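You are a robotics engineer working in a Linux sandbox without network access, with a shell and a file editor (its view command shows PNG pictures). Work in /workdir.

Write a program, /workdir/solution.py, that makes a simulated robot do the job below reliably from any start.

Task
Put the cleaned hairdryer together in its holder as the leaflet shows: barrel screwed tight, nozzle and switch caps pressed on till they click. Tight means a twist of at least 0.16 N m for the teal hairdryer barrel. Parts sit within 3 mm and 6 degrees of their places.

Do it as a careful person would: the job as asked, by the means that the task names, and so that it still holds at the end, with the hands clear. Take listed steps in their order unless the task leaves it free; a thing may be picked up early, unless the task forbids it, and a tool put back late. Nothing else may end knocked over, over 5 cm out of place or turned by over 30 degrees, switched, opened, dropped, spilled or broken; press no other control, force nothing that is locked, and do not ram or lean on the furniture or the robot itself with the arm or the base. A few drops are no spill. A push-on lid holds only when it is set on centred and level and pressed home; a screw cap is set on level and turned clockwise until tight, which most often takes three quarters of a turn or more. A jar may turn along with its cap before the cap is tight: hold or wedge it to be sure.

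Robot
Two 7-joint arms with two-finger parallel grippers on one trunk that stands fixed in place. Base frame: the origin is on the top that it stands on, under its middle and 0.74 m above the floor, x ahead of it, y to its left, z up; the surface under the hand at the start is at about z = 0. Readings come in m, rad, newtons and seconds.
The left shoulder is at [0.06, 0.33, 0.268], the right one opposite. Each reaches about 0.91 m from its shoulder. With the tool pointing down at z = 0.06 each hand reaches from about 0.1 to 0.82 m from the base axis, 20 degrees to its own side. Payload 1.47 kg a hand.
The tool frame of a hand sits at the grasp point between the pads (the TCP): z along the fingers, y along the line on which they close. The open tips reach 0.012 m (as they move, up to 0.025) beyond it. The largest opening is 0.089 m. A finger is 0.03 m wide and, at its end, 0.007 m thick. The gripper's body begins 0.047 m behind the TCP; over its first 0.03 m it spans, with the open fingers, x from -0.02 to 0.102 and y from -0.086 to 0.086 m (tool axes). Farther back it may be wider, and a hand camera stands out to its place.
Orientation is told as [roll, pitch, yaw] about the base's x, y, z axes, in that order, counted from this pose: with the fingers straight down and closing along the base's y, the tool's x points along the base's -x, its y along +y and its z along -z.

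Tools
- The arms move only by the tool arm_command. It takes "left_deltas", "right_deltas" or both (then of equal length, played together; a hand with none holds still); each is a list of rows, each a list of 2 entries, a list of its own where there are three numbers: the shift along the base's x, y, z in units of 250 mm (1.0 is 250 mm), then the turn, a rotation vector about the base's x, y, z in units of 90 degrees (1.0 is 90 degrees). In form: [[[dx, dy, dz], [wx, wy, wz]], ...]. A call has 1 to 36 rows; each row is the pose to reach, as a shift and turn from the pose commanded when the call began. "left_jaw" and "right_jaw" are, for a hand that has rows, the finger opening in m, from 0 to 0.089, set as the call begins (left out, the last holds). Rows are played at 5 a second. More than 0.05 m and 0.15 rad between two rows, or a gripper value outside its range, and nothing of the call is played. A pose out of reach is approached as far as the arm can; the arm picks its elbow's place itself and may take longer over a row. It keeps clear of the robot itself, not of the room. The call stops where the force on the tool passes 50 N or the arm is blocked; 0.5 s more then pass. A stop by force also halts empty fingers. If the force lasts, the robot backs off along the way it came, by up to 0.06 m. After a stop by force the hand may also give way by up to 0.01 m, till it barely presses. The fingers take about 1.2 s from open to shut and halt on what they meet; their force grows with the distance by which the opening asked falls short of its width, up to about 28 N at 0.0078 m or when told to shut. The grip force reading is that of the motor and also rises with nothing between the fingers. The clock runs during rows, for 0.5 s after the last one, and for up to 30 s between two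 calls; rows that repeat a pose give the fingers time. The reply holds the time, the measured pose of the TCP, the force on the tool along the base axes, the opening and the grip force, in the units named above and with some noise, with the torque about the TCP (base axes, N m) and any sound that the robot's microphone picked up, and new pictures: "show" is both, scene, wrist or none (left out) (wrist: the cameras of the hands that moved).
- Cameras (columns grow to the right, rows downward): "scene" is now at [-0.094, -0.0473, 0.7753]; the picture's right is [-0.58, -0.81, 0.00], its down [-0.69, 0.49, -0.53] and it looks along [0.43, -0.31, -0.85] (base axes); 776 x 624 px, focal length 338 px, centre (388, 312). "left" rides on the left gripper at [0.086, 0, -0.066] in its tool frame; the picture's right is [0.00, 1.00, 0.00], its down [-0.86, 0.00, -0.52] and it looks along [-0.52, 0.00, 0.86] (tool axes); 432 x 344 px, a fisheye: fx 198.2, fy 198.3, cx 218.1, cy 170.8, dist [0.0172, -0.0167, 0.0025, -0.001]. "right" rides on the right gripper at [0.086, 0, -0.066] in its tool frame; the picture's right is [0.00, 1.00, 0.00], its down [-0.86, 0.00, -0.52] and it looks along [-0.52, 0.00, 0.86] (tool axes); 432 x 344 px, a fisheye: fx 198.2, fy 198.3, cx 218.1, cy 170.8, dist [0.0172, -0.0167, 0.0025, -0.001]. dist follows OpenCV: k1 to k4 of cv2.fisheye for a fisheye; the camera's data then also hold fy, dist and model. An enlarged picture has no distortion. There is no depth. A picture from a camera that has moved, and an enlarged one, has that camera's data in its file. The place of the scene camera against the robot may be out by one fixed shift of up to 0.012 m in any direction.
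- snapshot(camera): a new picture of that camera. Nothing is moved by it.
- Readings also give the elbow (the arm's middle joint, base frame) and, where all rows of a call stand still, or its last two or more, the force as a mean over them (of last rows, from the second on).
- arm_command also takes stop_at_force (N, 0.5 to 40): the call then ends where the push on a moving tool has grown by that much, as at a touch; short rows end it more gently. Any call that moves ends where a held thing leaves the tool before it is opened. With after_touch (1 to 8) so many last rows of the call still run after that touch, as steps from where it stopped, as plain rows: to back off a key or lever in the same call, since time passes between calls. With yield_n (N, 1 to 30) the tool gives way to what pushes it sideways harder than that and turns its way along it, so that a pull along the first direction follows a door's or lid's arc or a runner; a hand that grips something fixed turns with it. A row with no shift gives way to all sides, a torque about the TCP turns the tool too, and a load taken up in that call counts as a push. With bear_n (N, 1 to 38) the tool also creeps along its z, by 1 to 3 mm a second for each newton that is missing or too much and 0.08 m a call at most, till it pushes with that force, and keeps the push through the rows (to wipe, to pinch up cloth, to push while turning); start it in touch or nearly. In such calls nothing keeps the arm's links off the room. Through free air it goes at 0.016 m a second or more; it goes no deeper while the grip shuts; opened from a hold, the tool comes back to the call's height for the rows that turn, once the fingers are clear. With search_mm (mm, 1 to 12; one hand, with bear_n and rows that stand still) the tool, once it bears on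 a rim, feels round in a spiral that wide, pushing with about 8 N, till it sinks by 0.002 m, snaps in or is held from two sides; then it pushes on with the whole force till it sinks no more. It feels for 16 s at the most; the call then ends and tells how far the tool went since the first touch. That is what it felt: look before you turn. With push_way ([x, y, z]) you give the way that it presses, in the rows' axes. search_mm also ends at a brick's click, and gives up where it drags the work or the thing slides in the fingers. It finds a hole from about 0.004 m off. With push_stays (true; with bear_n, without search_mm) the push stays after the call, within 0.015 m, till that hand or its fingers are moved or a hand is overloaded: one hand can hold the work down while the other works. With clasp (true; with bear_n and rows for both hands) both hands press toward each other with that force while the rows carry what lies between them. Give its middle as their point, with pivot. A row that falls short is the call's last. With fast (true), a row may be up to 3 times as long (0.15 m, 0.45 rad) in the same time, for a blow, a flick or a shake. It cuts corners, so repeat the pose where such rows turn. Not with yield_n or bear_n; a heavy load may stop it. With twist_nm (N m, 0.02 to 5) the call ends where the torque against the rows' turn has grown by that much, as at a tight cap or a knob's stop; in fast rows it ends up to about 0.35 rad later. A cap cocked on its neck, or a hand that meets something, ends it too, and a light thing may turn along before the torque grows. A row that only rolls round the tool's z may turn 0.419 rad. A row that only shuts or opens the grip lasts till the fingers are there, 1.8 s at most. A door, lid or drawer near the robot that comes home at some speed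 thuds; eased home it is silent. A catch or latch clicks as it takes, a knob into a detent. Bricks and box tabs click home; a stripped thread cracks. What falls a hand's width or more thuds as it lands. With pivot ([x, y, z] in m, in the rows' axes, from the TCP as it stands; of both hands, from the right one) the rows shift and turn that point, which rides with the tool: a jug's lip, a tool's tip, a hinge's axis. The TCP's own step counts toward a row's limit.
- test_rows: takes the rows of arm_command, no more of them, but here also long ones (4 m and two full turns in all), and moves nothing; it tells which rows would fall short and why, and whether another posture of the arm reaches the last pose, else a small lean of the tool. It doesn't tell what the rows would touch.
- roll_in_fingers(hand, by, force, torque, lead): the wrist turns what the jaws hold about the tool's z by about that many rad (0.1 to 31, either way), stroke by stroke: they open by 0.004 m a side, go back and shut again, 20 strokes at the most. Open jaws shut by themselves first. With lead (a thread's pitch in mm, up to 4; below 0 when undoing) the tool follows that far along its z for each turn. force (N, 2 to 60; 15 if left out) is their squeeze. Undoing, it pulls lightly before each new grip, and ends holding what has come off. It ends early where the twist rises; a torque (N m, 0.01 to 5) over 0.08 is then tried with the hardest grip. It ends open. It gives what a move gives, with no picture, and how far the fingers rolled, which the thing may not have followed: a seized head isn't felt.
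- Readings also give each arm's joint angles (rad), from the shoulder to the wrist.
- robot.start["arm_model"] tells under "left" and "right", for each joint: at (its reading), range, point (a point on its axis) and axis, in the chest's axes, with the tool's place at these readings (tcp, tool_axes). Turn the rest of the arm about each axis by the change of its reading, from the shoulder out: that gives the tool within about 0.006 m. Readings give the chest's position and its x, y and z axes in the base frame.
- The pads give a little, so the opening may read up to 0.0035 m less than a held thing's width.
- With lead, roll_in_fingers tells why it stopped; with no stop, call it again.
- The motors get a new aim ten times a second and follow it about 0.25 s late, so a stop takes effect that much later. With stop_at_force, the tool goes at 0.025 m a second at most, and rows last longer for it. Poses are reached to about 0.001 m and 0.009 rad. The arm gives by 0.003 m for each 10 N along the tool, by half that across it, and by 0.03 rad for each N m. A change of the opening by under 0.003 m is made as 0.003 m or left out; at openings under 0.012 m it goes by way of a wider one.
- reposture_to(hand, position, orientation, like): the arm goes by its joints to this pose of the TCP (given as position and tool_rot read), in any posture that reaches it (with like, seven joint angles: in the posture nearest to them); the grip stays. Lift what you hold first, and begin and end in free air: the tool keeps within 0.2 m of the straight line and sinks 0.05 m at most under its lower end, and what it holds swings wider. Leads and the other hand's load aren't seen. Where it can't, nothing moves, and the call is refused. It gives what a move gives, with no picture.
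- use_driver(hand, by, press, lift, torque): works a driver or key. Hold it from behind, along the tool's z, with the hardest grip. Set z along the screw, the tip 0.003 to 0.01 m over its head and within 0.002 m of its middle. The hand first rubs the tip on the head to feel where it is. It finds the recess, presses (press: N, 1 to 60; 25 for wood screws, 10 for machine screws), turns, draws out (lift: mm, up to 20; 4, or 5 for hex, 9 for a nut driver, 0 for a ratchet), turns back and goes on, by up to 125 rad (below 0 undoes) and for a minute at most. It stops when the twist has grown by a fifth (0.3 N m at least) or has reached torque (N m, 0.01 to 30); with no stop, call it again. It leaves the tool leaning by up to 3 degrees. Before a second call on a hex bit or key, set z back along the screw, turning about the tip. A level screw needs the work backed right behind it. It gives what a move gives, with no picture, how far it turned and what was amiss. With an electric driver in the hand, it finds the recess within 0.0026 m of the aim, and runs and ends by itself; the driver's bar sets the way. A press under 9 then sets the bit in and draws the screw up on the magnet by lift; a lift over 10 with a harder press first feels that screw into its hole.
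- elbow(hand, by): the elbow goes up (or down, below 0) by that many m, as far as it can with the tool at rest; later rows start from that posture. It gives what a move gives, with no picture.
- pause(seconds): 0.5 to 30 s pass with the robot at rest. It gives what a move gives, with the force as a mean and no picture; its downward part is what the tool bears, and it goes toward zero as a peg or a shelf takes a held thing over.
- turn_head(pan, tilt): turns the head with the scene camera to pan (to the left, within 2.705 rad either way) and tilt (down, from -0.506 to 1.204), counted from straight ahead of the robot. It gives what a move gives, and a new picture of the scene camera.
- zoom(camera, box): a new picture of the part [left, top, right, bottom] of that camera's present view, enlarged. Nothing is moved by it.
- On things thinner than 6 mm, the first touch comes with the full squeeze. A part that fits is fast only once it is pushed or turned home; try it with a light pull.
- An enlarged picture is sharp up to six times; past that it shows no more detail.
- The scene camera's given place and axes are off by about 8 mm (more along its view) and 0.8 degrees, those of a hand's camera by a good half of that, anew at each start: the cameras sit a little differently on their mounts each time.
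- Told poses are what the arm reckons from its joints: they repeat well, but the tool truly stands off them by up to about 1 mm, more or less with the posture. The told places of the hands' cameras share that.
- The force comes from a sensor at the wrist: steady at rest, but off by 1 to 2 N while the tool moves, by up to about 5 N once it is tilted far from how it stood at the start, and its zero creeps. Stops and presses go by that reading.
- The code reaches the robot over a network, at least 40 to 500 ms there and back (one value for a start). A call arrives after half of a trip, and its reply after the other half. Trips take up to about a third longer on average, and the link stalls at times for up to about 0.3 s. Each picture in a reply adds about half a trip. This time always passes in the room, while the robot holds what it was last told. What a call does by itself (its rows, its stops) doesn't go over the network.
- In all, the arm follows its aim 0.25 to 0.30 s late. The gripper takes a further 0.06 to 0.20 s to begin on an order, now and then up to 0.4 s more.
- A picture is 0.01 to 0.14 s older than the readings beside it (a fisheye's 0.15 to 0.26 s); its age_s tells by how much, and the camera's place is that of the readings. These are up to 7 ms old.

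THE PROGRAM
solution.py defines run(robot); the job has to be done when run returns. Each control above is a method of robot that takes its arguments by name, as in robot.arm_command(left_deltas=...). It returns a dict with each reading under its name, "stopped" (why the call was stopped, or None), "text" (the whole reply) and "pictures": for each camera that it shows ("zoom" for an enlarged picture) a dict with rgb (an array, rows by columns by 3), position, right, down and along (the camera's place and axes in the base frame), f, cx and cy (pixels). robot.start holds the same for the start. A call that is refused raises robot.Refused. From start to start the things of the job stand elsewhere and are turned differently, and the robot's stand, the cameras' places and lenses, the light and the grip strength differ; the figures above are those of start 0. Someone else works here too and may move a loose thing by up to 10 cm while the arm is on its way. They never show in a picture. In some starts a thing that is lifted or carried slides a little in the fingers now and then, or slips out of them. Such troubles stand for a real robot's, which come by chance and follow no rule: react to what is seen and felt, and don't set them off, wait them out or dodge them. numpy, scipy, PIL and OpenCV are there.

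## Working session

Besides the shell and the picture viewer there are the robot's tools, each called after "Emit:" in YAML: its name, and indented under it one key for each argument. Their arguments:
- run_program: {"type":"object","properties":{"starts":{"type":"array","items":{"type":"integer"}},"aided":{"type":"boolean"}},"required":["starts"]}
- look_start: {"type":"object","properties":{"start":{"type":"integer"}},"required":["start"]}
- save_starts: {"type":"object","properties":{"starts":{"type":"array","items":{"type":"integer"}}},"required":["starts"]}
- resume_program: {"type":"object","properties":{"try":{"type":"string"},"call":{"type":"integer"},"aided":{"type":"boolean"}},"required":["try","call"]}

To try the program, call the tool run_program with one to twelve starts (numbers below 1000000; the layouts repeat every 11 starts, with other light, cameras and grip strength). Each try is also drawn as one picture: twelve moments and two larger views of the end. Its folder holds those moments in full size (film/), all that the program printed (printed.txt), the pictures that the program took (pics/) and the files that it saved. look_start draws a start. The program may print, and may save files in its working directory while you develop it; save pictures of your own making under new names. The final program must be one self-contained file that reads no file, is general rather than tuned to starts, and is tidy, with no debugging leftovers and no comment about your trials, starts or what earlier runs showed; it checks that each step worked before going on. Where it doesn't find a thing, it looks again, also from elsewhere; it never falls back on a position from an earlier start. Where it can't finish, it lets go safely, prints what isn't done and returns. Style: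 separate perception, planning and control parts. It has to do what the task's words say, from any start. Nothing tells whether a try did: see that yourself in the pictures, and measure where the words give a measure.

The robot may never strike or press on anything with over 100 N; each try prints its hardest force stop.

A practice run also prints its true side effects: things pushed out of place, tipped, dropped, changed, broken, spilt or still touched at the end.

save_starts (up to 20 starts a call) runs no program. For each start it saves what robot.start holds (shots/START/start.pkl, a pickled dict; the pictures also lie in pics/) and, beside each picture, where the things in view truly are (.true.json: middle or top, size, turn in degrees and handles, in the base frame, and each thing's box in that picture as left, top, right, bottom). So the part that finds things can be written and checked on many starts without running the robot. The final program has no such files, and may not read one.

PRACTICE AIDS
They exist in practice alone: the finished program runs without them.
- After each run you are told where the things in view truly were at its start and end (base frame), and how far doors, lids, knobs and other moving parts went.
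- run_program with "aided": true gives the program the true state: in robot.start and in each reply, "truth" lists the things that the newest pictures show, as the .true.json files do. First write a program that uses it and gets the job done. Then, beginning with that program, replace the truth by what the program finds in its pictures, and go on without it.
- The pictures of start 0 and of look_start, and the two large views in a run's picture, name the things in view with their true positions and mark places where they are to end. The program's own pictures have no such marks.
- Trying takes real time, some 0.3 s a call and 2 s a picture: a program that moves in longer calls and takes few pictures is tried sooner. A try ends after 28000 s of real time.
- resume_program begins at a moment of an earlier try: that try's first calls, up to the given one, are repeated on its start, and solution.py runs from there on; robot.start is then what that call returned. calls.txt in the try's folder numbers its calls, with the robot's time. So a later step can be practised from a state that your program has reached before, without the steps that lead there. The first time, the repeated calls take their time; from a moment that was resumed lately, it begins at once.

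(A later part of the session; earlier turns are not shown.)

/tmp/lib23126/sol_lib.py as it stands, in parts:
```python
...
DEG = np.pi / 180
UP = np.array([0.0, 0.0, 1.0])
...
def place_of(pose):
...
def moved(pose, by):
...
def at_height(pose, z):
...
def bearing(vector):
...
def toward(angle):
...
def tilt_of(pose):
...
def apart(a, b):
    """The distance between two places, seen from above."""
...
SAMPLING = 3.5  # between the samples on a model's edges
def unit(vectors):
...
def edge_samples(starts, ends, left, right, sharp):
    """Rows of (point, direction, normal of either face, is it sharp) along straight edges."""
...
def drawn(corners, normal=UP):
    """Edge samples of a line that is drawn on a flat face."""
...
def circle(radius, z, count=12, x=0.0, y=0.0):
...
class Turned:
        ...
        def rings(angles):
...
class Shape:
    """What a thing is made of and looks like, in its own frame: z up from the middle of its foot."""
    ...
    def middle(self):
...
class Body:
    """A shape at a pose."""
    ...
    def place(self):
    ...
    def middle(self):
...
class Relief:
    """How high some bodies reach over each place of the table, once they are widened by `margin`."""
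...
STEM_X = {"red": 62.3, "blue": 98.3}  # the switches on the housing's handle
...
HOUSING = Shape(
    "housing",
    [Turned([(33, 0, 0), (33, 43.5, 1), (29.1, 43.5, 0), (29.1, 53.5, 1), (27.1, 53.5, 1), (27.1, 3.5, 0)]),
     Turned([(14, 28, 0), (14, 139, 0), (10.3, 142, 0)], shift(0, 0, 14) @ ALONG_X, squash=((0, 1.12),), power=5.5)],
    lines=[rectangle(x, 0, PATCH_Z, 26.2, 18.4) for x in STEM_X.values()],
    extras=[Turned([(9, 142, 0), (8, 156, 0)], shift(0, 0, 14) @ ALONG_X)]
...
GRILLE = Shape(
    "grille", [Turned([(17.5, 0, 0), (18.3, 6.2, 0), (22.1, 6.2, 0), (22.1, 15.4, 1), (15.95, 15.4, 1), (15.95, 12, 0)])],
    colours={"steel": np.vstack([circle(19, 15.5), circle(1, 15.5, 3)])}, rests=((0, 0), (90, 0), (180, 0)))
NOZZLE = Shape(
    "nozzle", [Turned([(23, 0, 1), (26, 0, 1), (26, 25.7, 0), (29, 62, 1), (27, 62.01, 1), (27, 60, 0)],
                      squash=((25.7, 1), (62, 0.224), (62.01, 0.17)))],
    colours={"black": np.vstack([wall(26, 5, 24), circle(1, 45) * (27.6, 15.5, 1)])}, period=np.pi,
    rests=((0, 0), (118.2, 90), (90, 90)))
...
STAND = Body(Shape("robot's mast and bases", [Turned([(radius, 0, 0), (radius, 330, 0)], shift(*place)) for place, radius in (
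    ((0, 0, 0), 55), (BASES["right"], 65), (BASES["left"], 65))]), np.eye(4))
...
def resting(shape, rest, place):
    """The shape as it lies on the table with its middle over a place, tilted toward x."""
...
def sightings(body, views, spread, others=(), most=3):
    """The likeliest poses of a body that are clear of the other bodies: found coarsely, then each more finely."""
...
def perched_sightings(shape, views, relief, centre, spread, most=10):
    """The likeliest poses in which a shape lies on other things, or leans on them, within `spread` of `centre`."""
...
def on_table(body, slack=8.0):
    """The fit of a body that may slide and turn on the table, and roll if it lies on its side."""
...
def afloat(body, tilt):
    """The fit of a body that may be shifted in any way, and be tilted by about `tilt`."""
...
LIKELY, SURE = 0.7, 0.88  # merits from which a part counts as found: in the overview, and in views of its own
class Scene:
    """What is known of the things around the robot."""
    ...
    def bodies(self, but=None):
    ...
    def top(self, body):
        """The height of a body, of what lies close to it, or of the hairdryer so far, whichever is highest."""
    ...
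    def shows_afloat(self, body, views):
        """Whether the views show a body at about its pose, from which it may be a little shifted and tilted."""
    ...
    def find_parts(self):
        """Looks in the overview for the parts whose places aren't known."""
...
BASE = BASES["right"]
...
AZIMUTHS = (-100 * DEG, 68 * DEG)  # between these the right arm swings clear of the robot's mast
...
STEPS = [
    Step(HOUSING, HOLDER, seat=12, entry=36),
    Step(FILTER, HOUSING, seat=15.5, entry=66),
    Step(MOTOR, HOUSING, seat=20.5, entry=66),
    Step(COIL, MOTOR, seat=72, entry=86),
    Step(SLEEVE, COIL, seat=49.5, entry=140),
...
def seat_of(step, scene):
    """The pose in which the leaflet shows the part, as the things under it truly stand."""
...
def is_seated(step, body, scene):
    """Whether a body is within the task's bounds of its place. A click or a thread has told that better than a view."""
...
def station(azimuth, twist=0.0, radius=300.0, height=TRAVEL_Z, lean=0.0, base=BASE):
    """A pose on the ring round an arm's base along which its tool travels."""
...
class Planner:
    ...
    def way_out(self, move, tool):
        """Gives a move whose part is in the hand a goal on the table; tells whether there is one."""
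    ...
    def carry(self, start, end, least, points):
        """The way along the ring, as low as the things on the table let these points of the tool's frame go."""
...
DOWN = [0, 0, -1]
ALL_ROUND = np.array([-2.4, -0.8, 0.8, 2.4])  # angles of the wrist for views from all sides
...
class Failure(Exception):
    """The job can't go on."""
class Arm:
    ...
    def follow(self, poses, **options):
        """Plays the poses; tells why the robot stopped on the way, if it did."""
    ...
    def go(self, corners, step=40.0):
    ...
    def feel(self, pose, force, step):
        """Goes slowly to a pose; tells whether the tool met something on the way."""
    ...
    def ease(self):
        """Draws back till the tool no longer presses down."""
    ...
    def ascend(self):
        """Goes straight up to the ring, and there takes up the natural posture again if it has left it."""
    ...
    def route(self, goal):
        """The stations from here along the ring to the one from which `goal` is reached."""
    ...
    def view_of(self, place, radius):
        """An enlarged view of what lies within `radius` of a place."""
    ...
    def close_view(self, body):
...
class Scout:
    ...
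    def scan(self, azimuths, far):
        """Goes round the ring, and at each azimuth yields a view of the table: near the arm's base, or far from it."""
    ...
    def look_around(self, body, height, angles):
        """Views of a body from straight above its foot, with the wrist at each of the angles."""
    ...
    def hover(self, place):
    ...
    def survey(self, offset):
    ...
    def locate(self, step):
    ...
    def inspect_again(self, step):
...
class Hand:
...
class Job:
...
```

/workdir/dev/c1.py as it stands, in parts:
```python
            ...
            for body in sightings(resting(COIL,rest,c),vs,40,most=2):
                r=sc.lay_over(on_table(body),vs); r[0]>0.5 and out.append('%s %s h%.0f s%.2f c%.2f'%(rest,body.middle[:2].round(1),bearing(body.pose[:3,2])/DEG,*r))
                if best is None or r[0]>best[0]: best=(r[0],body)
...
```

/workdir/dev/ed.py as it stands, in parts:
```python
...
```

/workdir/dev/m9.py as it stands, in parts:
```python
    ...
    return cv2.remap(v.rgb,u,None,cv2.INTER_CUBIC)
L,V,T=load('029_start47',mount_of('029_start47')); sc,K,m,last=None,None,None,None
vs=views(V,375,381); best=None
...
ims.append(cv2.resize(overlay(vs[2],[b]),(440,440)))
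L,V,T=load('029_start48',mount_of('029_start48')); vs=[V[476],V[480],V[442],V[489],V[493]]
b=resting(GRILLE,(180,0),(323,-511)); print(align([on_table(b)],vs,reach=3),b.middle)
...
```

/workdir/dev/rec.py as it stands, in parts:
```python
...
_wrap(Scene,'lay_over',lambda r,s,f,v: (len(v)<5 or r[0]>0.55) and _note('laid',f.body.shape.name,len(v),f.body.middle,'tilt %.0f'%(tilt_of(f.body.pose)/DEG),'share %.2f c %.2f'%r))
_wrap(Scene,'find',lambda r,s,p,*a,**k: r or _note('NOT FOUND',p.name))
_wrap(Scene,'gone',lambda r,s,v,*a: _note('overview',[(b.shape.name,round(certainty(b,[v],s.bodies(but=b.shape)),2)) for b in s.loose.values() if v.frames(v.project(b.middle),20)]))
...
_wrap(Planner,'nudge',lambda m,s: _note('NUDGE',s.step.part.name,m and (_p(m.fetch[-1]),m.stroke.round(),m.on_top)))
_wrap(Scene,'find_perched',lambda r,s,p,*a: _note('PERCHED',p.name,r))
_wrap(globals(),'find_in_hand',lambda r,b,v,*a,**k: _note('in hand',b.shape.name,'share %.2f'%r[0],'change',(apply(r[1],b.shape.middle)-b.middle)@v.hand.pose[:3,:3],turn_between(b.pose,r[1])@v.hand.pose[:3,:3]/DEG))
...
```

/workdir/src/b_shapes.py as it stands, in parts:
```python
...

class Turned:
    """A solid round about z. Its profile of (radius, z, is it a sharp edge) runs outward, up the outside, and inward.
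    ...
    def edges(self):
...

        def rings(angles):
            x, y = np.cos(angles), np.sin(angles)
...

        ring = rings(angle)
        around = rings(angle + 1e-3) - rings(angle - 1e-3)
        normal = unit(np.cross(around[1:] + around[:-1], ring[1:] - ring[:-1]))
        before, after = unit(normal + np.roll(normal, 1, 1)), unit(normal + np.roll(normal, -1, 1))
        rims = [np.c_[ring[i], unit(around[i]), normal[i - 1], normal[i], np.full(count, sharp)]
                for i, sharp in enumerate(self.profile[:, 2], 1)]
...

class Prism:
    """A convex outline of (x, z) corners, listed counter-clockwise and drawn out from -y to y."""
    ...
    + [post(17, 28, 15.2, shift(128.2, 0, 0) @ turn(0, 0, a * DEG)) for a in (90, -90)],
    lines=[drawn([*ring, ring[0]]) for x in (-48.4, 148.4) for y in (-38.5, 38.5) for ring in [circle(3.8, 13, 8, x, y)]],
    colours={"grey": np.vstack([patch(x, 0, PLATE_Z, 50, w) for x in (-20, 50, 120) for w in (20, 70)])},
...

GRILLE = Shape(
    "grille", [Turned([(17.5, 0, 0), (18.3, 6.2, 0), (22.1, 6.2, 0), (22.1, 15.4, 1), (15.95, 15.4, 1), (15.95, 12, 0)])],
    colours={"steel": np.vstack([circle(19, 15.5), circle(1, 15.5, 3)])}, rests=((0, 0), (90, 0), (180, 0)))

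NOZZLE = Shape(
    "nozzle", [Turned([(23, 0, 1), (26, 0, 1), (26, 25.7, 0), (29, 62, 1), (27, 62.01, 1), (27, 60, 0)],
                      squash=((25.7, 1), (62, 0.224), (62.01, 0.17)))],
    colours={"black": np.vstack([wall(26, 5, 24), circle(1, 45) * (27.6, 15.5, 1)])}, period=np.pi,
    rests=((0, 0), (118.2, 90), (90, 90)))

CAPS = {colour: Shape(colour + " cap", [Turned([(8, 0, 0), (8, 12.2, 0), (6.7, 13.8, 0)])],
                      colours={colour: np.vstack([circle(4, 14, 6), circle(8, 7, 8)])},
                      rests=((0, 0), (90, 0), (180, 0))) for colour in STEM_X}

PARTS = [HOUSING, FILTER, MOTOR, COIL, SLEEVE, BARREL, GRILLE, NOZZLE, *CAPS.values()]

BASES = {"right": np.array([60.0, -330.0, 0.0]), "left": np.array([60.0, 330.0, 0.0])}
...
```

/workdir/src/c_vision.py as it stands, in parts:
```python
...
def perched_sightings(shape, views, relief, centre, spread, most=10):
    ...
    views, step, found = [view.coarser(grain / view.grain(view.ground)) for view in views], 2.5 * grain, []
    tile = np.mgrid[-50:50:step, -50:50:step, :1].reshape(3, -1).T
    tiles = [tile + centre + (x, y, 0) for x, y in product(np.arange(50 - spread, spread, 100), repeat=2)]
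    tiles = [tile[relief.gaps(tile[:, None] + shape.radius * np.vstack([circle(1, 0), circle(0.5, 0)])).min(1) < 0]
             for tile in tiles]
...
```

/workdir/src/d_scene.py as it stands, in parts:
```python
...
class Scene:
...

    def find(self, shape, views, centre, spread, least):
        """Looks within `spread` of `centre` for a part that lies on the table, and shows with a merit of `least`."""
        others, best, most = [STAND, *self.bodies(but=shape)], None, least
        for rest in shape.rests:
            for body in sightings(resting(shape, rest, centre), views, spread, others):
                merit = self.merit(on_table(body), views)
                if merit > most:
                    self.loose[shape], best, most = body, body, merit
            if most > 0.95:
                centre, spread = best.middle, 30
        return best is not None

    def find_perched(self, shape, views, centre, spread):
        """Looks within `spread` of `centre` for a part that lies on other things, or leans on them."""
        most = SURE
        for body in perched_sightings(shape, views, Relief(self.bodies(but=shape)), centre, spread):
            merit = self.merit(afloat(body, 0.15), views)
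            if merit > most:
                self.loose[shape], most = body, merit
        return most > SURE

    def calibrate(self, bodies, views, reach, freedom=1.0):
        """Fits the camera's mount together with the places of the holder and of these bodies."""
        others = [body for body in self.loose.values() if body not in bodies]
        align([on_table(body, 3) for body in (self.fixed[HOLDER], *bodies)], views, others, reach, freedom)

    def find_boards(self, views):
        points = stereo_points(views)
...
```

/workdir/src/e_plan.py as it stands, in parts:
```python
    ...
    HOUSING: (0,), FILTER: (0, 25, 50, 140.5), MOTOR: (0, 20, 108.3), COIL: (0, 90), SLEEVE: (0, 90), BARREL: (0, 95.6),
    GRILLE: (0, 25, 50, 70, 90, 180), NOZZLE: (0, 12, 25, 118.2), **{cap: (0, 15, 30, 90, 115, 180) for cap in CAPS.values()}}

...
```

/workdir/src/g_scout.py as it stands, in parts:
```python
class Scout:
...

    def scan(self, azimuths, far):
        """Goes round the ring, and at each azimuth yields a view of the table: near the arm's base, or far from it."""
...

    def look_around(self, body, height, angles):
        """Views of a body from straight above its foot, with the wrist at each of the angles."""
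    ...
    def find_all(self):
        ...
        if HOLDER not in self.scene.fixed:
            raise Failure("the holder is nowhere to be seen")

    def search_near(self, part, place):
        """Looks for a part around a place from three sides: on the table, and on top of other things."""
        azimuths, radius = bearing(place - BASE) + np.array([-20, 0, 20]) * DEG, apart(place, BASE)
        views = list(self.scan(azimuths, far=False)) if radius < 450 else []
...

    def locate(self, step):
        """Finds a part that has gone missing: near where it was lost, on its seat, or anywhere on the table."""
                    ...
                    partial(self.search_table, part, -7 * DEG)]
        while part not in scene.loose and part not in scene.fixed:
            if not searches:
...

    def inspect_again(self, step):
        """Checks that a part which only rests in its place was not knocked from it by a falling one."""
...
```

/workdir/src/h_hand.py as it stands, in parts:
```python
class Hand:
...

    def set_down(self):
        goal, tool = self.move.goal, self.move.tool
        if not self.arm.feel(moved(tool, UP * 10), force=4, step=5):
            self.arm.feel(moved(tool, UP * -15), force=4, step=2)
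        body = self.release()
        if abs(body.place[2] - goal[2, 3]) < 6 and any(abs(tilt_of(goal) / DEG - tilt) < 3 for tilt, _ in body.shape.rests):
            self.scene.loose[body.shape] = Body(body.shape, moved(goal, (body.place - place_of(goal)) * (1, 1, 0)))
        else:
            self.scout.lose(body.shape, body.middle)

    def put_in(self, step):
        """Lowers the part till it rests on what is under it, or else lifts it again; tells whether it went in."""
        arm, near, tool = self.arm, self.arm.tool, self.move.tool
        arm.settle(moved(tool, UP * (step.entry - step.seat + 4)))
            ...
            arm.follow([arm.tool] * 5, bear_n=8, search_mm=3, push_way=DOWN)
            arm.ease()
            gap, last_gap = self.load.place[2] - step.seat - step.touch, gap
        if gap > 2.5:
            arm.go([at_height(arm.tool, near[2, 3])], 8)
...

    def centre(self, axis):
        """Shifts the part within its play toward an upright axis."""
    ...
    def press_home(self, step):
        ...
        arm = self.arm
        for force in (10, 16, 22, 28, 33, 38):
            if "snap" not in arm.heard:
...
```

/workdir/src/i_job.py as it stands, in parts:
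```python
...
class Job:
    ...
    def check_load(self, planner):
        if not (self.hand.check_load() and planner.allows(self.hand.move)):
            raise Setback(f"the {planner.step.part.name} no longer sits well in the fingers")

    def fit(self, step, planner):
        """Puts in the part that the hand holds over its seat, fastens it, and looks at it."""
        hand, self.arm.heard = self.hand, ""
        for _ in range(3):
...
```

```bash
cd /workdir/dev; ./lg.sh 029_start50 160 222 'overview' | cut -c1-170 | grep -v 'share 0.[0-6]'; ./lg.sh 029_start50 349 480 'overview' | cut -c1-170 | grep -v 'right_jaw' | head -48; for n in housing motor coil sleeve barrel; do python3 tr.py 029_start50 $n 160 460 | tail -5; done
```

```text
172 NOT FOUND motor
172 laid motor 6 [332.53 -380.31 86.08] tilt 32 share 0.91 c 0.71
172 PERCHED motor True
172 LOCATED 172 motor drop 335-393114 > 333-3808632
175 PLAN motor ([329. -363. 124.] h-80 l-7 tw-78 -> [340. -394. 94.] h-15 l25 tw-1 True) [-0.63 -0.51 0.04 2.4 0.02 1.25 -0.03]
180 laid motor 1 [332.51 -380.64 86.08] tilt 32 share 0.90 c 0.73
184 laid motor 1 [332.11 -380.5 86.08] tilt 32 share 0.92 c 0.68
185 cmd {right_jaw: 0.0} [328.9 -364.2 124.3] F [-0.2 0.1 0.6] T [-0.04 -0.03 -0.02] w 0.0267 q7 1.021 []
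188 in hand motor share 0.91 change [0.42 0.04 0.16] [0.09 0.18 -0.04]
192 cmd {stop_at_force: 6} [340.8 -393. 94.8] F [0.2 0.5 1.4] T [-0.08 0.03 0.05] w 0.0267 q7 -0.058 [row 23 : TOUCH; 
193 cmd {stop_at_force: 3} [340.4 -391.5 95.4] F [0.4 0.3 -0.8] T [-0.05 0.03 0.03] w 0.0267 q7 -0.056 []
200 laid motor 2 [334.68 -391.07 53.45] tilt 0 share 0.76 c 0.63
200 seated motor True [-0.29 -0.88 0.6] tilt 0.2
200 ## The motor is in its place.
203 PLAN coil ([135. -172. 60.] h47 l25 tw-11 -> [339. -393. 132.] h-30 l25 tw-12 True) [-0.59 -0.73 0.29 2.51 0.19 1.34 0.56]
208 laid coil 1 [132.52 -175.21 34.] tilt 0 share 0.85 c 0.62
212 laid coil 1 [132.68 -175.13 34.] tilt 0 share 0.81 c 0.52
213 cmd {right_jaw: 0.0} [135.2 -172. 60.4] F [0.0 -0.2 0.9] T [0.02 -0.04 0.0] w 0.0357 q7 -0.164 []
216 in hand coil share 0.87 change [0.07 0.17 -0.34] [-0.01 0.57 0.01]
221 cmd {stop_at_force: 6} [338.7 -393. 132.] F [0.3 0.6 1.6] T [-0.1 0.11 0.08] w 0.0357 q7 0.122 [row 10 : TOUCH; 
222 cmd {stop_at_force: 3} [339.3 -392.3 132.2] F [0.5 0.2 1.1] T [-0.06 0.06 0.06] w 0.0357 q7 0.126 []
351 in hand sleeve share 0.91 change [-0.01 0.08 -0.18] [0.05 0.01 -0.]
355 cmd {stop_at_force: 6} [335.6 -390.9 165.3] F [0.0 0.1 -0.1] T [-0.03 -0.01 0.0] w 0.042 q7 -0.166 [row 27 : TOUCH; 
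355 ## The sleeve has caught 35.5 mm too high.
356 cmd {bear_n: 8 search_mm: 3} [333. -391.1 130.] F [0.7 -1.6 9.0] T [-0.08 -0.01 0.02] w 0.042 q7 -0.147 [the right tool went since the first touch: [-0.0026 -0.0006 0
359 cmd {stop_at_force: 3} [332.5 -390. 130.] F [0.0 -0.1 3.7] T [-0.03 -0.04 0.01] w 0.042 q7 -0.145 []
360 cmd {stop_at_force: 3} [333.3 -389.7 130.] F [-0.2 0.2 1.5] T [-0.04 -0.03 0.0] w 0.042 q7 -0.143 [row 5 : TOUCH; 
367 laid sleeve 2 [332.6 -390.24 94.84] tilt 0 share 0.91 c 0.94
367 seated sleeve True [-2.41 0.06 -0.16] tilt 0.0
367 ## The sleeve is in its place.
370 PLAN barrel ([429. -580. 34.] h186 l-0 tw-140 -> [192. -671. 34.] h0 l-0 tw69 False) [-0.38 -0.7 0.13 2.52 0.08 1.32 -0.74]
375 laid barrel 1 [416.03 -574.13 28.61] tilt 96 share 0.71 c 0.79
375 ## Setback: the barrel has shifted.
378 PLAN barrel ([429. -574. 33.] h2 l-0 tw36 -> [368. -199. 34.] h90 l-0 tw67 False) [-1.41 -0.66 0.64 2.37 0.39 1.34 2.08]
383 laid barrel 1 [416.83 -573.69 28.61] tilt 96 share 0.81 c 0.79
387 laid barrel 1 [416.68 -573.99 28.61] tilt 96 share 0.82 c 0.66
391 in hand barrel share 0.87 change [-0.31 -0.33 0.23] [-0.01 0.12 0.]
392 cmd {stop_at_force: 4} [368.3 -199.7 43.7] F [0.1 0.1 -0.4] T [-0.01 0.0 0.02] w 0.0519 q7 -1.232 []
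393 cmd {stop_at_force: 4} [368.3 -199.8 33.5] F [0.2 0.2 0.8] T [-0.06 0.03 0.01] w 0.0519 q7 -1.211 [row 7 : TOUCH; 
398 PLAN barrel ([369. -196. 32.] h90 l35 tw48 -> [184. -636. 68.] h30 l-61 tw129 False) [-0.05 -0.55 0.36 2.39 0.19 1.27 -1.36]
403 laid barrel 1 [366.63 -211.92 28.61] tilt 96 share 0.45 c 0.37
407 laid barrel 1 [367.19 -211.48 28.61] tilt 96 share 0.47 c 0.41
412 in hand barrel share 0.88 change [-0.46 -0.09 0.28] [-0.02 0.71 -0.]
413 cmd {stop_at_force: 4} [184.6 -636.4 76.9] F [-0.3 -0.1 -0.5] T [0.03 -0.08 0.04] w 0.0519 q7 -2.864 []
414 cmd {stop_at_force: 4} [184.6 -636. 69.3] F [-0.6 -0.1 0.4] T [0.12 -0.07 0.07] w 0.0519 q7 -2.876 [row 7 : TOUCH; 
419 PLAN barrel ([189. -633. 85.] h-63 l0 tw4 -> [335. -392. 141.] h120 l0 tw133 True) [-1.27 -0.55 -0.37 2.38 -0.2 1.28 -2.04]
424 laid barrel 1 [189.83 -633.89 52.35] tilt 0 share 0.89 c 0.70
428 laid barrel 1 [189.33 -633.47 52.35] tilt 0 share 0.85 c 0.76
432 in hand barrel share 0.93 change [0. -0.54 -0.35] [0.04 0.22 0.]
436 cmd {stop_at_force: 6} [335.3 -392. 182.9] F [0.7 -0.7 0.1] T [-0.07 -0.08 0.0] w 0.0516 q7 -2.421 [row 22 : TOUCH; 
436 ## The barrel has caught 34.9 mm too high.
437 cmd {bear_n: 8 search_mm: 3} [335.1 -393.4 152.5] F [1.3 1.2 5.6] T [-0.02 -0.05 0.0] w 0.0513 q7 -2.421 [the right tool went since the first touch: [0.0 -0.0013 -0.0
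438 ## The barrel has caught 4.5 mm too high.
439 cmd {bear_n: 8 search_mm: 3} [332.3 -393.9 152.1] F [-0.2 1.3 8.3] T [-0.1 0.07 -0.02] w 0.0508 q7 -2.314 [the right tool went since the first touch: [-0.0031 -0.0004
443 in hand barrel share 0.90 change [2.6 -0.3 -2.08] [0.19 7.39 0.01]
443 ## The barrel has slid by 3.3 mm and 7 degrees in the fingers.
447 cmd {stop_at_force: 6} [334.1 -390.7 145.5] F [-0.6 0.0 0.9] T [0.03 -0.05 -0.02] w 0.0508 q7 -2.272 [row 36 : TOUCH; 
448 cmd {bear_n: 4 twist_nm: 0.1} [333.2 -393.3 144.] F [-0.2 0.2 3.8] T [0.17 -0.04 0.02] w 0.0508 q7 1.827 []
453 cmd {bear_n: 4 twist_nm: 0.1} [334.8 -392. 141.1] F [1.3 -1.3 3.7] T [0.02 0.05 0.03] w 0.0519 q7 2.016 []
458 cmd {bear_n: 4 twist_nm: 0.1} [335. -392.3 138.3] F [1.0 3.3 3.2] T [0.03 0.01 0.02] w 0.0516 q7 2.033 []
463 cmd {bear_n: 4 twist_nm: 0.1} [335.4 -392.1 135.7] F [1.2 1.7 4.9] T [-0.1 -0.18 0.03] w 0.0513 q7 2.046 []
468 cmd {bear_n: 4 twist_nm: 0.1} [335.1 -392.7 134.4] F [-0.9 -0.3 1.2] T [0.04 -0.06 -0.13] w 0.0513 q7 -1.655 [row 4 : the torque grew by the amount asked; 
478 ## The barrel is tight at 0.28 N m.
162 277.0 [ 311.8 -493.6  269.8] [ 335. -452.   39.] yaw -90.0 tilt 0 [0.012, 0.066]
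188 338.9 [ 340.3 -392.9  155.2] [ 335. -452.   39.] yaw -89.0 tilt 0 [0.012, 0.066]
198 357.1 [ 334.7 -390.2  125.1] [ 335. -452.   39.] yaw -90.0 tilt 0 [0.012, 0.066]
365 644.5 [ 332.9 -389.7  180.5] [ 335. -451.   39.] yaw -90.0 tilt 0 [0.012, 0.066]
443 816.6 [ 330.8 -394.3  239.8] [ 335. -453.   39.] yaw -90.0 tilt 0 [0.012, 0.066]
162 277.0 [ 311.8 -493.6  269.8] [ 333. -381.   86.] yaw 54.0 tilt 32 [0.039, 0.133]
188 338.9 [ 340.3 -392.9  155.2] [ 335. -392.  113.] yaw 124.0 tilt 1 [0.08, 0.146]
198 357.1 [ 334.7 -390.2  125.1] [ 335. -391.   53.] yaw 130.0 tilt 0 [0.021, 0.086]
365 644.5 [ 332.9 -389.7  180.5] [ 334. -390.   53.] yaw 134.0 tilt 0 [0.021, 0.086]
443 816.6 [ 330.8 -394.3  239.8] [ 334. -392.   53.] yaw 135.0 tilt 0 [0.021, 0.086]
162 277.0 [ 311.8 -493.6  269.8] [ 132. -175.   34.] yaw 47.0 tilt 0 [0.0, 0.068]
216 387.8 [ 338.6 -393.6  161.4] [ 334. -391.  135.] yaw -30.0 tilt 0 [0.101, 0.169]
227 404.7 [ 335.5 -390.3  180.2] [ 335. -390.  106.] yaw -29.0 tilt 0 [0.072, 0.14]
365 644.5 [ 332.9 -389.7  180.5] [ 333. -390.  106.] yaw -33.0 tilt 0 [0.072, 0.14]
443 816.6 [ 330.8 -394.3  239.8] [ 333. -392.  106.] yaw -34.0 tilt 0 [0.072, 0.14]
331 572.9 [ 171.4 -574.4   87.2] [ 162. -569.   70.] yaw 21.0 tilt 180 [0.024, 0.116]
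349 597.9 [ 160.4 -569.2   80.3] [ 160. -569.   46.] yaw 20.0 tilt 180 [0.0, 0.091]
351 603.3 [ 334.7 -391.   234.5] [ 334. -391.  200.] yaw 77.0 tilt 179 [0.154, 0.246]
365 644.5 [ 332.9 -389.7  180.5] [ 333. -390.   95.] yaw 77.0 tilt 180 [0.05, 0.141]
443 816.6 [ 330.8 -394.3  239.8] [ 332. -392.   95.] yaw 80.0 tilt 180 [0.05, 0.141]
409 716.7 [ 368.4 -196.    32.5] [ 367. -212.   28.] yaw -178.0 tilt 96 [-0.02, 0.076]
412 731.3 [ 184.  -636.6   93.3] [ 189. -633.   77.] yaw 84.0 tilt 2 [0.024, 0.131]
422 747.7 [ 189.3 -633.3  269.8] [ 190. -634.   53.] yaw 84.0 tilt 0 [0.0, 0.105]
432 765.2 [ 334.4 -392.2  241. ] [ 334. -392.  209.] yaw -92.0 tilt 0 [0.156, 0.261]
443 816.6 [ 330.8 -394.3  239.8] [ 330. -392.  209.] yaw -91.0 tilt 8 [0.151, 0.267]
```

```bash
cd /workdir/dev; cat > /tmp/e.py <<'E'
import sys; sys.path.insert(0,'/workdir/dev')
from ed import *
between('b','GRILLE = Shape(','NOZZLE = Shape(','''GRILLE = Shape(
    "grille",
    [Turned([(15.95, 0, 1), (17.6, 0, 1), (18.3, 6.2, 0), (22.1, 6.2, 1), (22.1, 15.4, 1), (15.95, 15.4, 1),
             (15.95, -1, 0)])],
    lines=[ring(radius, z, face) for radius in (7.8, 10.9, 12.3) for z, face in ((15.4, UP), (13.8, -UP))],
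    colours={"steel": np.vstack([circle(19, 15.5), circle(1, 15.5, 3), circle(16.8, -0.1, 6), circle(20, 6.1, 6)])},
    rests=((0, 0), (90, 0), (180, 0)))

''')
between('b','CAPS = {','PARTS = [','''CAPS = {colour: Shape(
    colour + " cap", [Turned([(3.7, 0, 1), (8, 0, 1), (8, 12.2, 0), (6.7, 13.8, 0)])],
    colours={colour: np.vstack([circle(4, 14, 6), circle(8, 7, 8)])},
    rests=((0, 0), (96, 0), (180, 0))) for colour in STEM_X}

''')
sub('b','''class Turned:''','''def ring(radius, z, normal=UP, x=0.0, y=0.0):
    corners = circle(radius, z, max(8, round(2 * np.pi * radius / SAMPLING / 1.4)), x, y)
    return drawn([*corners, corners[0]], normal)


class Turned:''')
sub('b','''lines=[drawn([*ring, ring[0]]) for x in (-48.4, 148.4) for y in (-38.5, 38.5) for ring in [circle(3.8, 13, 8, x, y)]],''','''lines=[ring(3.8, 13, UP, x, y) for x in (-48.4, 148.4) for y in (-38.5, 38.5)],''')
sub('b','''        ring = rings(angle)
        around = rings(angle + 1e-3) - rings(angle - 1e-3)
        normal = unit(np.cross(around[1:] + around[:-1], ring[1:] - ring[:-1]))''','''        rim = rims(angle)
        around = rims(angle + 1e-3) - rims(angle - 1e-3)
        normal = unit(np.cross(around[1:] + around[:-1], rim[1:] - rim[:-1]))''')
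sub('b','def rings(angles):','def rims(angles):')
between('b','        rims = [np.c_[ring[i]','class Prism','''        level = [np.c_[rim[i], unit(around[i]), normal[i - 1], normal[i], np.full(count, sharp)]
                 for i, sharp in enumerate(self.profile[:, 2], 1)]
        walls = [edge_samples(rim[i], rim[i + 1], before[i], after[i], False) for i in range(1, len(rim) - 2)]
        return np.vstack(level + walls)


''')
sub('c','''    tile = np.mgrid[-50:50:step, -50:50:step, :1].reshape(3, -1).T
    tiles = [tile + centre + (x, y, 0) for x, y in product(np.arange(50 - spread, spread, 100), repeat=2)]
''','''    half = min(spread, 50)
    tile = np.mgrid[-half:half:step, -half:half:step, :1].reshape(3, -1).T + centre * (1, 1, 0)
    tiles = [tile + (x, y, 0) for x, y in product(np.arange(half - spread, spread, 2 * half), repeat=2)]
''')
between('d','    def find(self','    def calibrate','''    def find(self, shape, views, centre, spread, least):
        """Looks within `spread` of `centre` for a part on the table; gives the merit that a better find has to beat."""
        others = [STAND, *self.bodies(but=shape)]
        for rest in shape.rests:
            for body in sightings(resting(shape, rest, centre), views, spread, others):
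                merit = self.merit(on_table(body), views)
                if merit > least:
                    self.loose[shape], least = body, merit
            if least > 0.95:
                centre, spread = self.loose[shape].middle, min(spread, 30)
        return least

    def find_perched(self, shape, views, centre, spread, least, guesses=()):
        """The same for a part that lies on other things, or leans on them."""
        for body in (*guesses, *perched_sightings(shape, views, Relief(self.bodies(but=shape)), centre, spread)):
            merit = self.merit(afloat(body, 0.15), views)
            if merit > least:
                self.loose[shape], least = body, merit

    def examine(self, body, views):
        """Decides by enlarged views whether a sighting is true, and if so, how the part lies."""
        least = self.find(body.shape, views, body.middle, 15, SURE)
        self.find_perched(body.shape, views, body.middle, 15, least + 0.06, guesses=[body])
        if body.shape not in self.loose:
            self.misses.append((body.shape, body.middle))

''')
between('g','    def scan(self','    def look_around','''    def scan(self, azimuths, far, body=None):
        """Goes round the ring, and at each azimuth yields a view of a body, or of the near or far part of the table."""
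        arm = self.arm
        arm.ascend()
        for azimuth in np.clip(azimuths, *AZIMUTHS):
            pose = station(azimuth, radius=330, lean=-22 * DEG) if far else station(azimuth)
            arm.go(arm.route(pose)[1:-1] + [pose])
            yield arm.close_view(body) if body else arm.view_of(BASE + toward(azimuth) * (450 if far else 255), 190)

    def look_over(self, place, body=None):
        """Views from several places on the ring: of the table around a place, or enlarged ones of a body there."""
        azimuths, radius = bearing(place - BASE) + np.array([-20, 0, 20]) * DEG, apart(place, BASE)
        near = list(self.scan(azimuths, False, body)) if radius < 450 else []
        return near + (list(self.scan(azimuths[::-1], True, body)) if radius > 270 else [])

''')
between('g','    def search_near','    def locate(','''    def confirm(self, part):
        """Has a closer look at a part that was sighted; tells whether it is there."""
        if part in self.scene.loose:
            body = self.scene.loose.pop(part)
            self.scene.examine(body, self.look_over(body.middle, body))
        return part in self.scene.loose

    def search_near(self, part, place):
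        """Looks for a part around a place: on the table, and on top of other things."""
        views = self.look_over(place)
        for find, spread in ((self.scene.find, 180), (self.scene.find_perched, 150)):
            find(part, views, place, spread, LIKELY)
            if self.confirm(part):
                return True
        return False

    def search_seat(self, step):
        """Looks whether a part has fallen onto its seat, be it askew."""
        scene, body = self.scene, Body(step.part, moved(seat_of(step, self.scene), UP * step.touch))
        self.hover(body.place)
        views = self.look_around(body, scene.top(body) + 50, ALL_ROUND)
        if scene.shows_afloat(body, views):
            scene.loose[step.part] = body
        else:
            scene.find_perched(step.part, views, body.place, 25, SURE)

    def search_table(self, part, offset):
        """Surveys the table for a part, and goes to each sighting of it till one turns out to be true."""
        self.survey(offset)
        while part in self.scene.loose and not self.confirm(part):
            self.scene.find_parts()

''')
between('g','        while part not in scene.loose and part not in scene.fixed:','    def inspect_again','''        while part not in scene.loose:
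            if not searches:
                raise Failure(f"the {part.name} is nowhere to be seen")
            searches.pop(0)()
        body = scene.loose[part]
        if is_seated(step, body, scene) and not step.fastening:
            self.hover(body.place)
            self.inspect(step, scene.loose.pop(part))
        elif over_seat and apart(body.middle, seat) > 60:
            self.inspect_again(STEPS[STEPS.index(step) - 1])

''')
sub('g','''            raise Failure("the holder is nowhere to be seen")
''','''            raise Failure("the holder is nowhere to be seen")
        for body in list(self.scene.loose.values()):
            if tilt_of(body.pose) > 0.1:
                self.confirm(body.shape)
''')
sub('i','''            hand.check_load()
            if not self.planner(step).way_out(hand.move, self.arm.tool):
                raise Failure(f"there is no room to set the {step.part.name} down")
            hand.carry()
            hand.set_down()
''','''            self.arm.go([moved(self.arm.tool, UP * 25)], 8)
            hand.check_load()
            if not self.planner(step).way_out(hand.move, self.arm.tool):
                raise Failure(f"there is no room to set the {step.part.name} down")
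            hand.carry()
            self.scout.lose(step.part, hand.set_down().middle)
''')
between('h','    def set_down(self):','    def put_in','''    def set_down(self):
        """Sets the part on the table, and gives it as it was left. If it can't rest like that, it counts as lost."""
        goal, tool = self.move.goal, self.move.tool
        if not self.arm.feel(moved(tool, UP * 10), force=4, step=5):
            self.arm.feel(moved(tool, UP * -15), force=4, step=2)
        body = self.release()
        self.scout.lose(body.shape, body.middle)
        steady = any(abs(tilt_of(goal) / DEG - tilt) < 3 for tilt, _ in body.shape.rests)
        if steady and abs(body.place[2] - goal[2, 3]) < 6:
            self.scene.loose[body.shape] = Body(body.shape, moved(goal, (body.place - place_of(goal)) * (1, 1, 0)))
        return body

''')
between('h','        if gap > 2.5:','    def centre','''        if gap > 2.5 or self.astray(step):
            arm.go([at_height(arm.tool, near[2, 3])], 8)
            return False
        return True

    def astray(self, step):
        """Whether the part has gone beside its seat, or past it."""
        return apart(self.load.place, place_of(self.move.goal)) > 5 or self.load.place[2] < step.seat - 5

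''')
between('h','        for force in (10, 16','        arm.ease()\n        if "snap" not in arm.heard:\n            raise','''        for force in (10, 16, 22, 28, 33, 38, 40):
            if "snap" in arm.heard or self.astray(step):
                break
            if force <= 38:
                arm.follow([arm.tool] * 6, bear_n=force, push_way=DOWN)
            else:
                arm.feel(moved(arm.tool, UP * -30), force, step=1.0)
''')
sub('e','(0, 15, 30, 90, 115, 180)','(0, 15, 30, 96, 115, 180)')
sub('/workdir/dev/rec.py',"_wrap(Scene,'find',lambda r,s,p,*a,**k: r or _note('NOT FOUND',p.name))","_wrap(Scene,'find',lambda r,s,p,*a,**k: _note('FIND',p.name,'%.2f'%r,p in s.loose))")
sub('/workdir/dev/rec.py',"lambda r,s,p,*a: _note('PERCHED',p.name,r))","lambda r,s,p,*a,**k: _note('PERCHED',p.name,p in s.loose and (s.loose[p].middle.round(1),round(tilt_of(s.loose[p].pose)/DEG))))")
E
python3 /tmp/e.py; python3 state.py 029_start47 360; python3 state.py 029_start46 70;  python3 state.py 029_start48 440; cat > t8.py <<'E'
from c1 import *
def show(sc,part):
    b=sc.loose.get(part); print(part.name,b and (b.middle.round(1),round(tilt_of(b.pose)/DEG),round(bearing(b.pose[:3,2])/DEG)),'%.0fs'%(time.time()-t))
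lo=Scene.lay_over
def lay(s,f,v):
    r=lo(s,f,v); r[0]>0.6 and print('   ',f.body.middle.round(),'t%.0f'%(tilt_of(f.body.pose)/DEG),'s%.2f c%.2f'%r); return r
Scene.lay_over=lay
sc,K,m,last=state_of('029_start47_360'); L,V,T=load('029_start47',m); t=time.time()
sc.find_perched(GRILLE,views(V,375,381),place_of(seat_of(STEPS[6],sc)),25,SURE); show(sc,GRILLE)
sc,K,m,last=state_of('029_start46_70'); L,V,T=load('029_start46',m); t=time.time(); vs=views(V,70,75)
sc.find(HOUSING,vs,last[HOUSING],180,LIKELY); show(sc,HOUSING); sc.examine(sc.loose.pop(HOUSING),vs); show(sc,HOUSING)
sc,K,m,last=state_of('029_start48_440'); L,V,T=load('029_start48',m); t=time.time(); vs=views(V,440,450); sc.loose[NOZZLE].pose[:2,3]=355.5,-544.7
sc.find(GRILLE,vs,last[GRILLE],180,LIKELY); show(sc,GRILLE); sc.examine(sc.loose.pop(GRILLE),vs); show(sc,GRILLE)
E
python3 t8.py
```

```text
replay ends at 360 arm_command
['holder', 'housing', 'filter', 'motor', 'coil', 'sleeve', 'barrel'] ['nozzle', 'red cap', 'blue cap'] {'coil': array([ 335.49, -338.01,  134.8 ]), 'barrel': array([ 372.37, -222.9 ,   88.92]), 'grille': array([ 334.06, -339.35,  183.6 ])}
replay ends at 70 zoom
['holder'] ['filter', 'motor', 'coil', 'sleeve', 'barrel', 'grille', 'nozzle', 'red cap', 'blue cap'] {'housing': array([ 225.56, -167.72,   78.83])}
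replay ends at 440 arm_command
['holder', 'housing', 'filter', 'motor', 'coil', 'sleeve', 'barrel'] ['nozzle', 'red cap', 'blue cap'] {'housing': array([187.  , -90.08,  26.75]), 'filter': array([ 212.99, -587.99,   44.47]), 'coil': array([ 335.47, -289.97,  140.1 ]), 'barrel': array([ 356.43, -191.98,  187.88]), 'grille': array([ 309.04, -440.82,   84.44])}Traceback (most recent call last):
  File "/workdir/dev/t8.py", line 9, in <module>
    sc.find_perched(GRILLE,views(V,375,381),place_of(seat_of(STEPS[6],sc)),25,SURE); show(sc,GRILLE)
    ~~~~~~~~~~~~~~~^^^^^^^^^^^^^^^^^^^^^^^^^^^^^^^^^^^^^^^^^^^^^^^^^^^^^^^^^^^^^^^^
  File "/tmp/lib23261/sol_lib.py", line 981, in find_perched
    merit = self.merit(afloat(body, 0.15), views)
  File "/tmp/lib23261/sol_lib.py", line 933, in merit
    body, (share, sure) = fit.body, self.lay_over(fit, views)
                                    ~~~~~~~~~~~~~^^^^^^^^^^^^
  File "/workdir/dev/t8.py", line 6, in lay
    r=lo(s,f,v); r[0]>0.6 and print('   ',f.body.middle.round(),'t%.0f'%(tilt_of(f.body.pose)/DEG),'s%.2f c%.2f'%r); return r
  File "/tmp/lib23261/sol_lib.py", line 928, in lay_over
    share = align([fit], views, others, reach=max(4.0, body.shape.radius / 8))[0]
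            ~~~~~^^^^^^^^^^^^^^^^^^^^^^^^^^^^^^^^^^^^^^^^^^^^^^^^^^^^^^^^^^^^^
  File "/tmp/lib23261/sol_lib.py", line 704, in align
    found = view.shows(fit.body) and edge_misses(fit, view, [view.hand, *around], span)
                                     ~~~~~~~~~~~^^^^^^^^^^^^^^^^^^^^^^^^^^^^^^^^^^^^^^^
  File "/tmp/lib23261/sol_lib.py", line 674, in edge_misses
    points, ways = outline(fit.body, view.eye, [fit.body, *others])
                   ~~~~~~~^^^^^^^^^^^^^^^^^^^^^^^^^^^^^^^^^^^^^^^^^
  File "/tmp/lib23261/sol_lib.py", line 605, in outline
    seen = in_sight(points, eye, blockers)
  File "/tmp/lib23261/sol_lib.py", line 592, in in_sight
    seen[ask] = ~body.contains(probes.reshape(-1, 3), -0.4).reshape(steps.shape).any(1)
                 ~~~~~~~~~~~~~^^^^^^^^^^^^^^^^^^^^^^^^^^^^^
  File "/tmp/lib23261/sol_lib.py", line 291, in contains
    return self.shape.contains(apply(inverse(self.pose), points), slack)
           ~~~~~~~~~~~~~~~~~~~^^^^^^^^^^^^^^^^^^^^^^^^^^^^^^^^^^^^^^^^^^
  File "/tmp/lib23261/sol_lib.py", line 268, in contains
    inside[near] = np.any([solid.contains(points[near], slack) for solid in self.solids + self.extras], axis=0)
                           ~~~~~~~~~~~~~~^^^^^^^^^^^^^^^^^^^^^
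  File "/tmp/lib23261/sol_lib.py", line 177, in contains
    hollow = (reach < bore - slack) & (z > floor + slack) & (floor < heights[-1])
                                                                     ~~~~~~~^^^^
IndexError: index -1 is out of bounds for axis 0 with size 0
```

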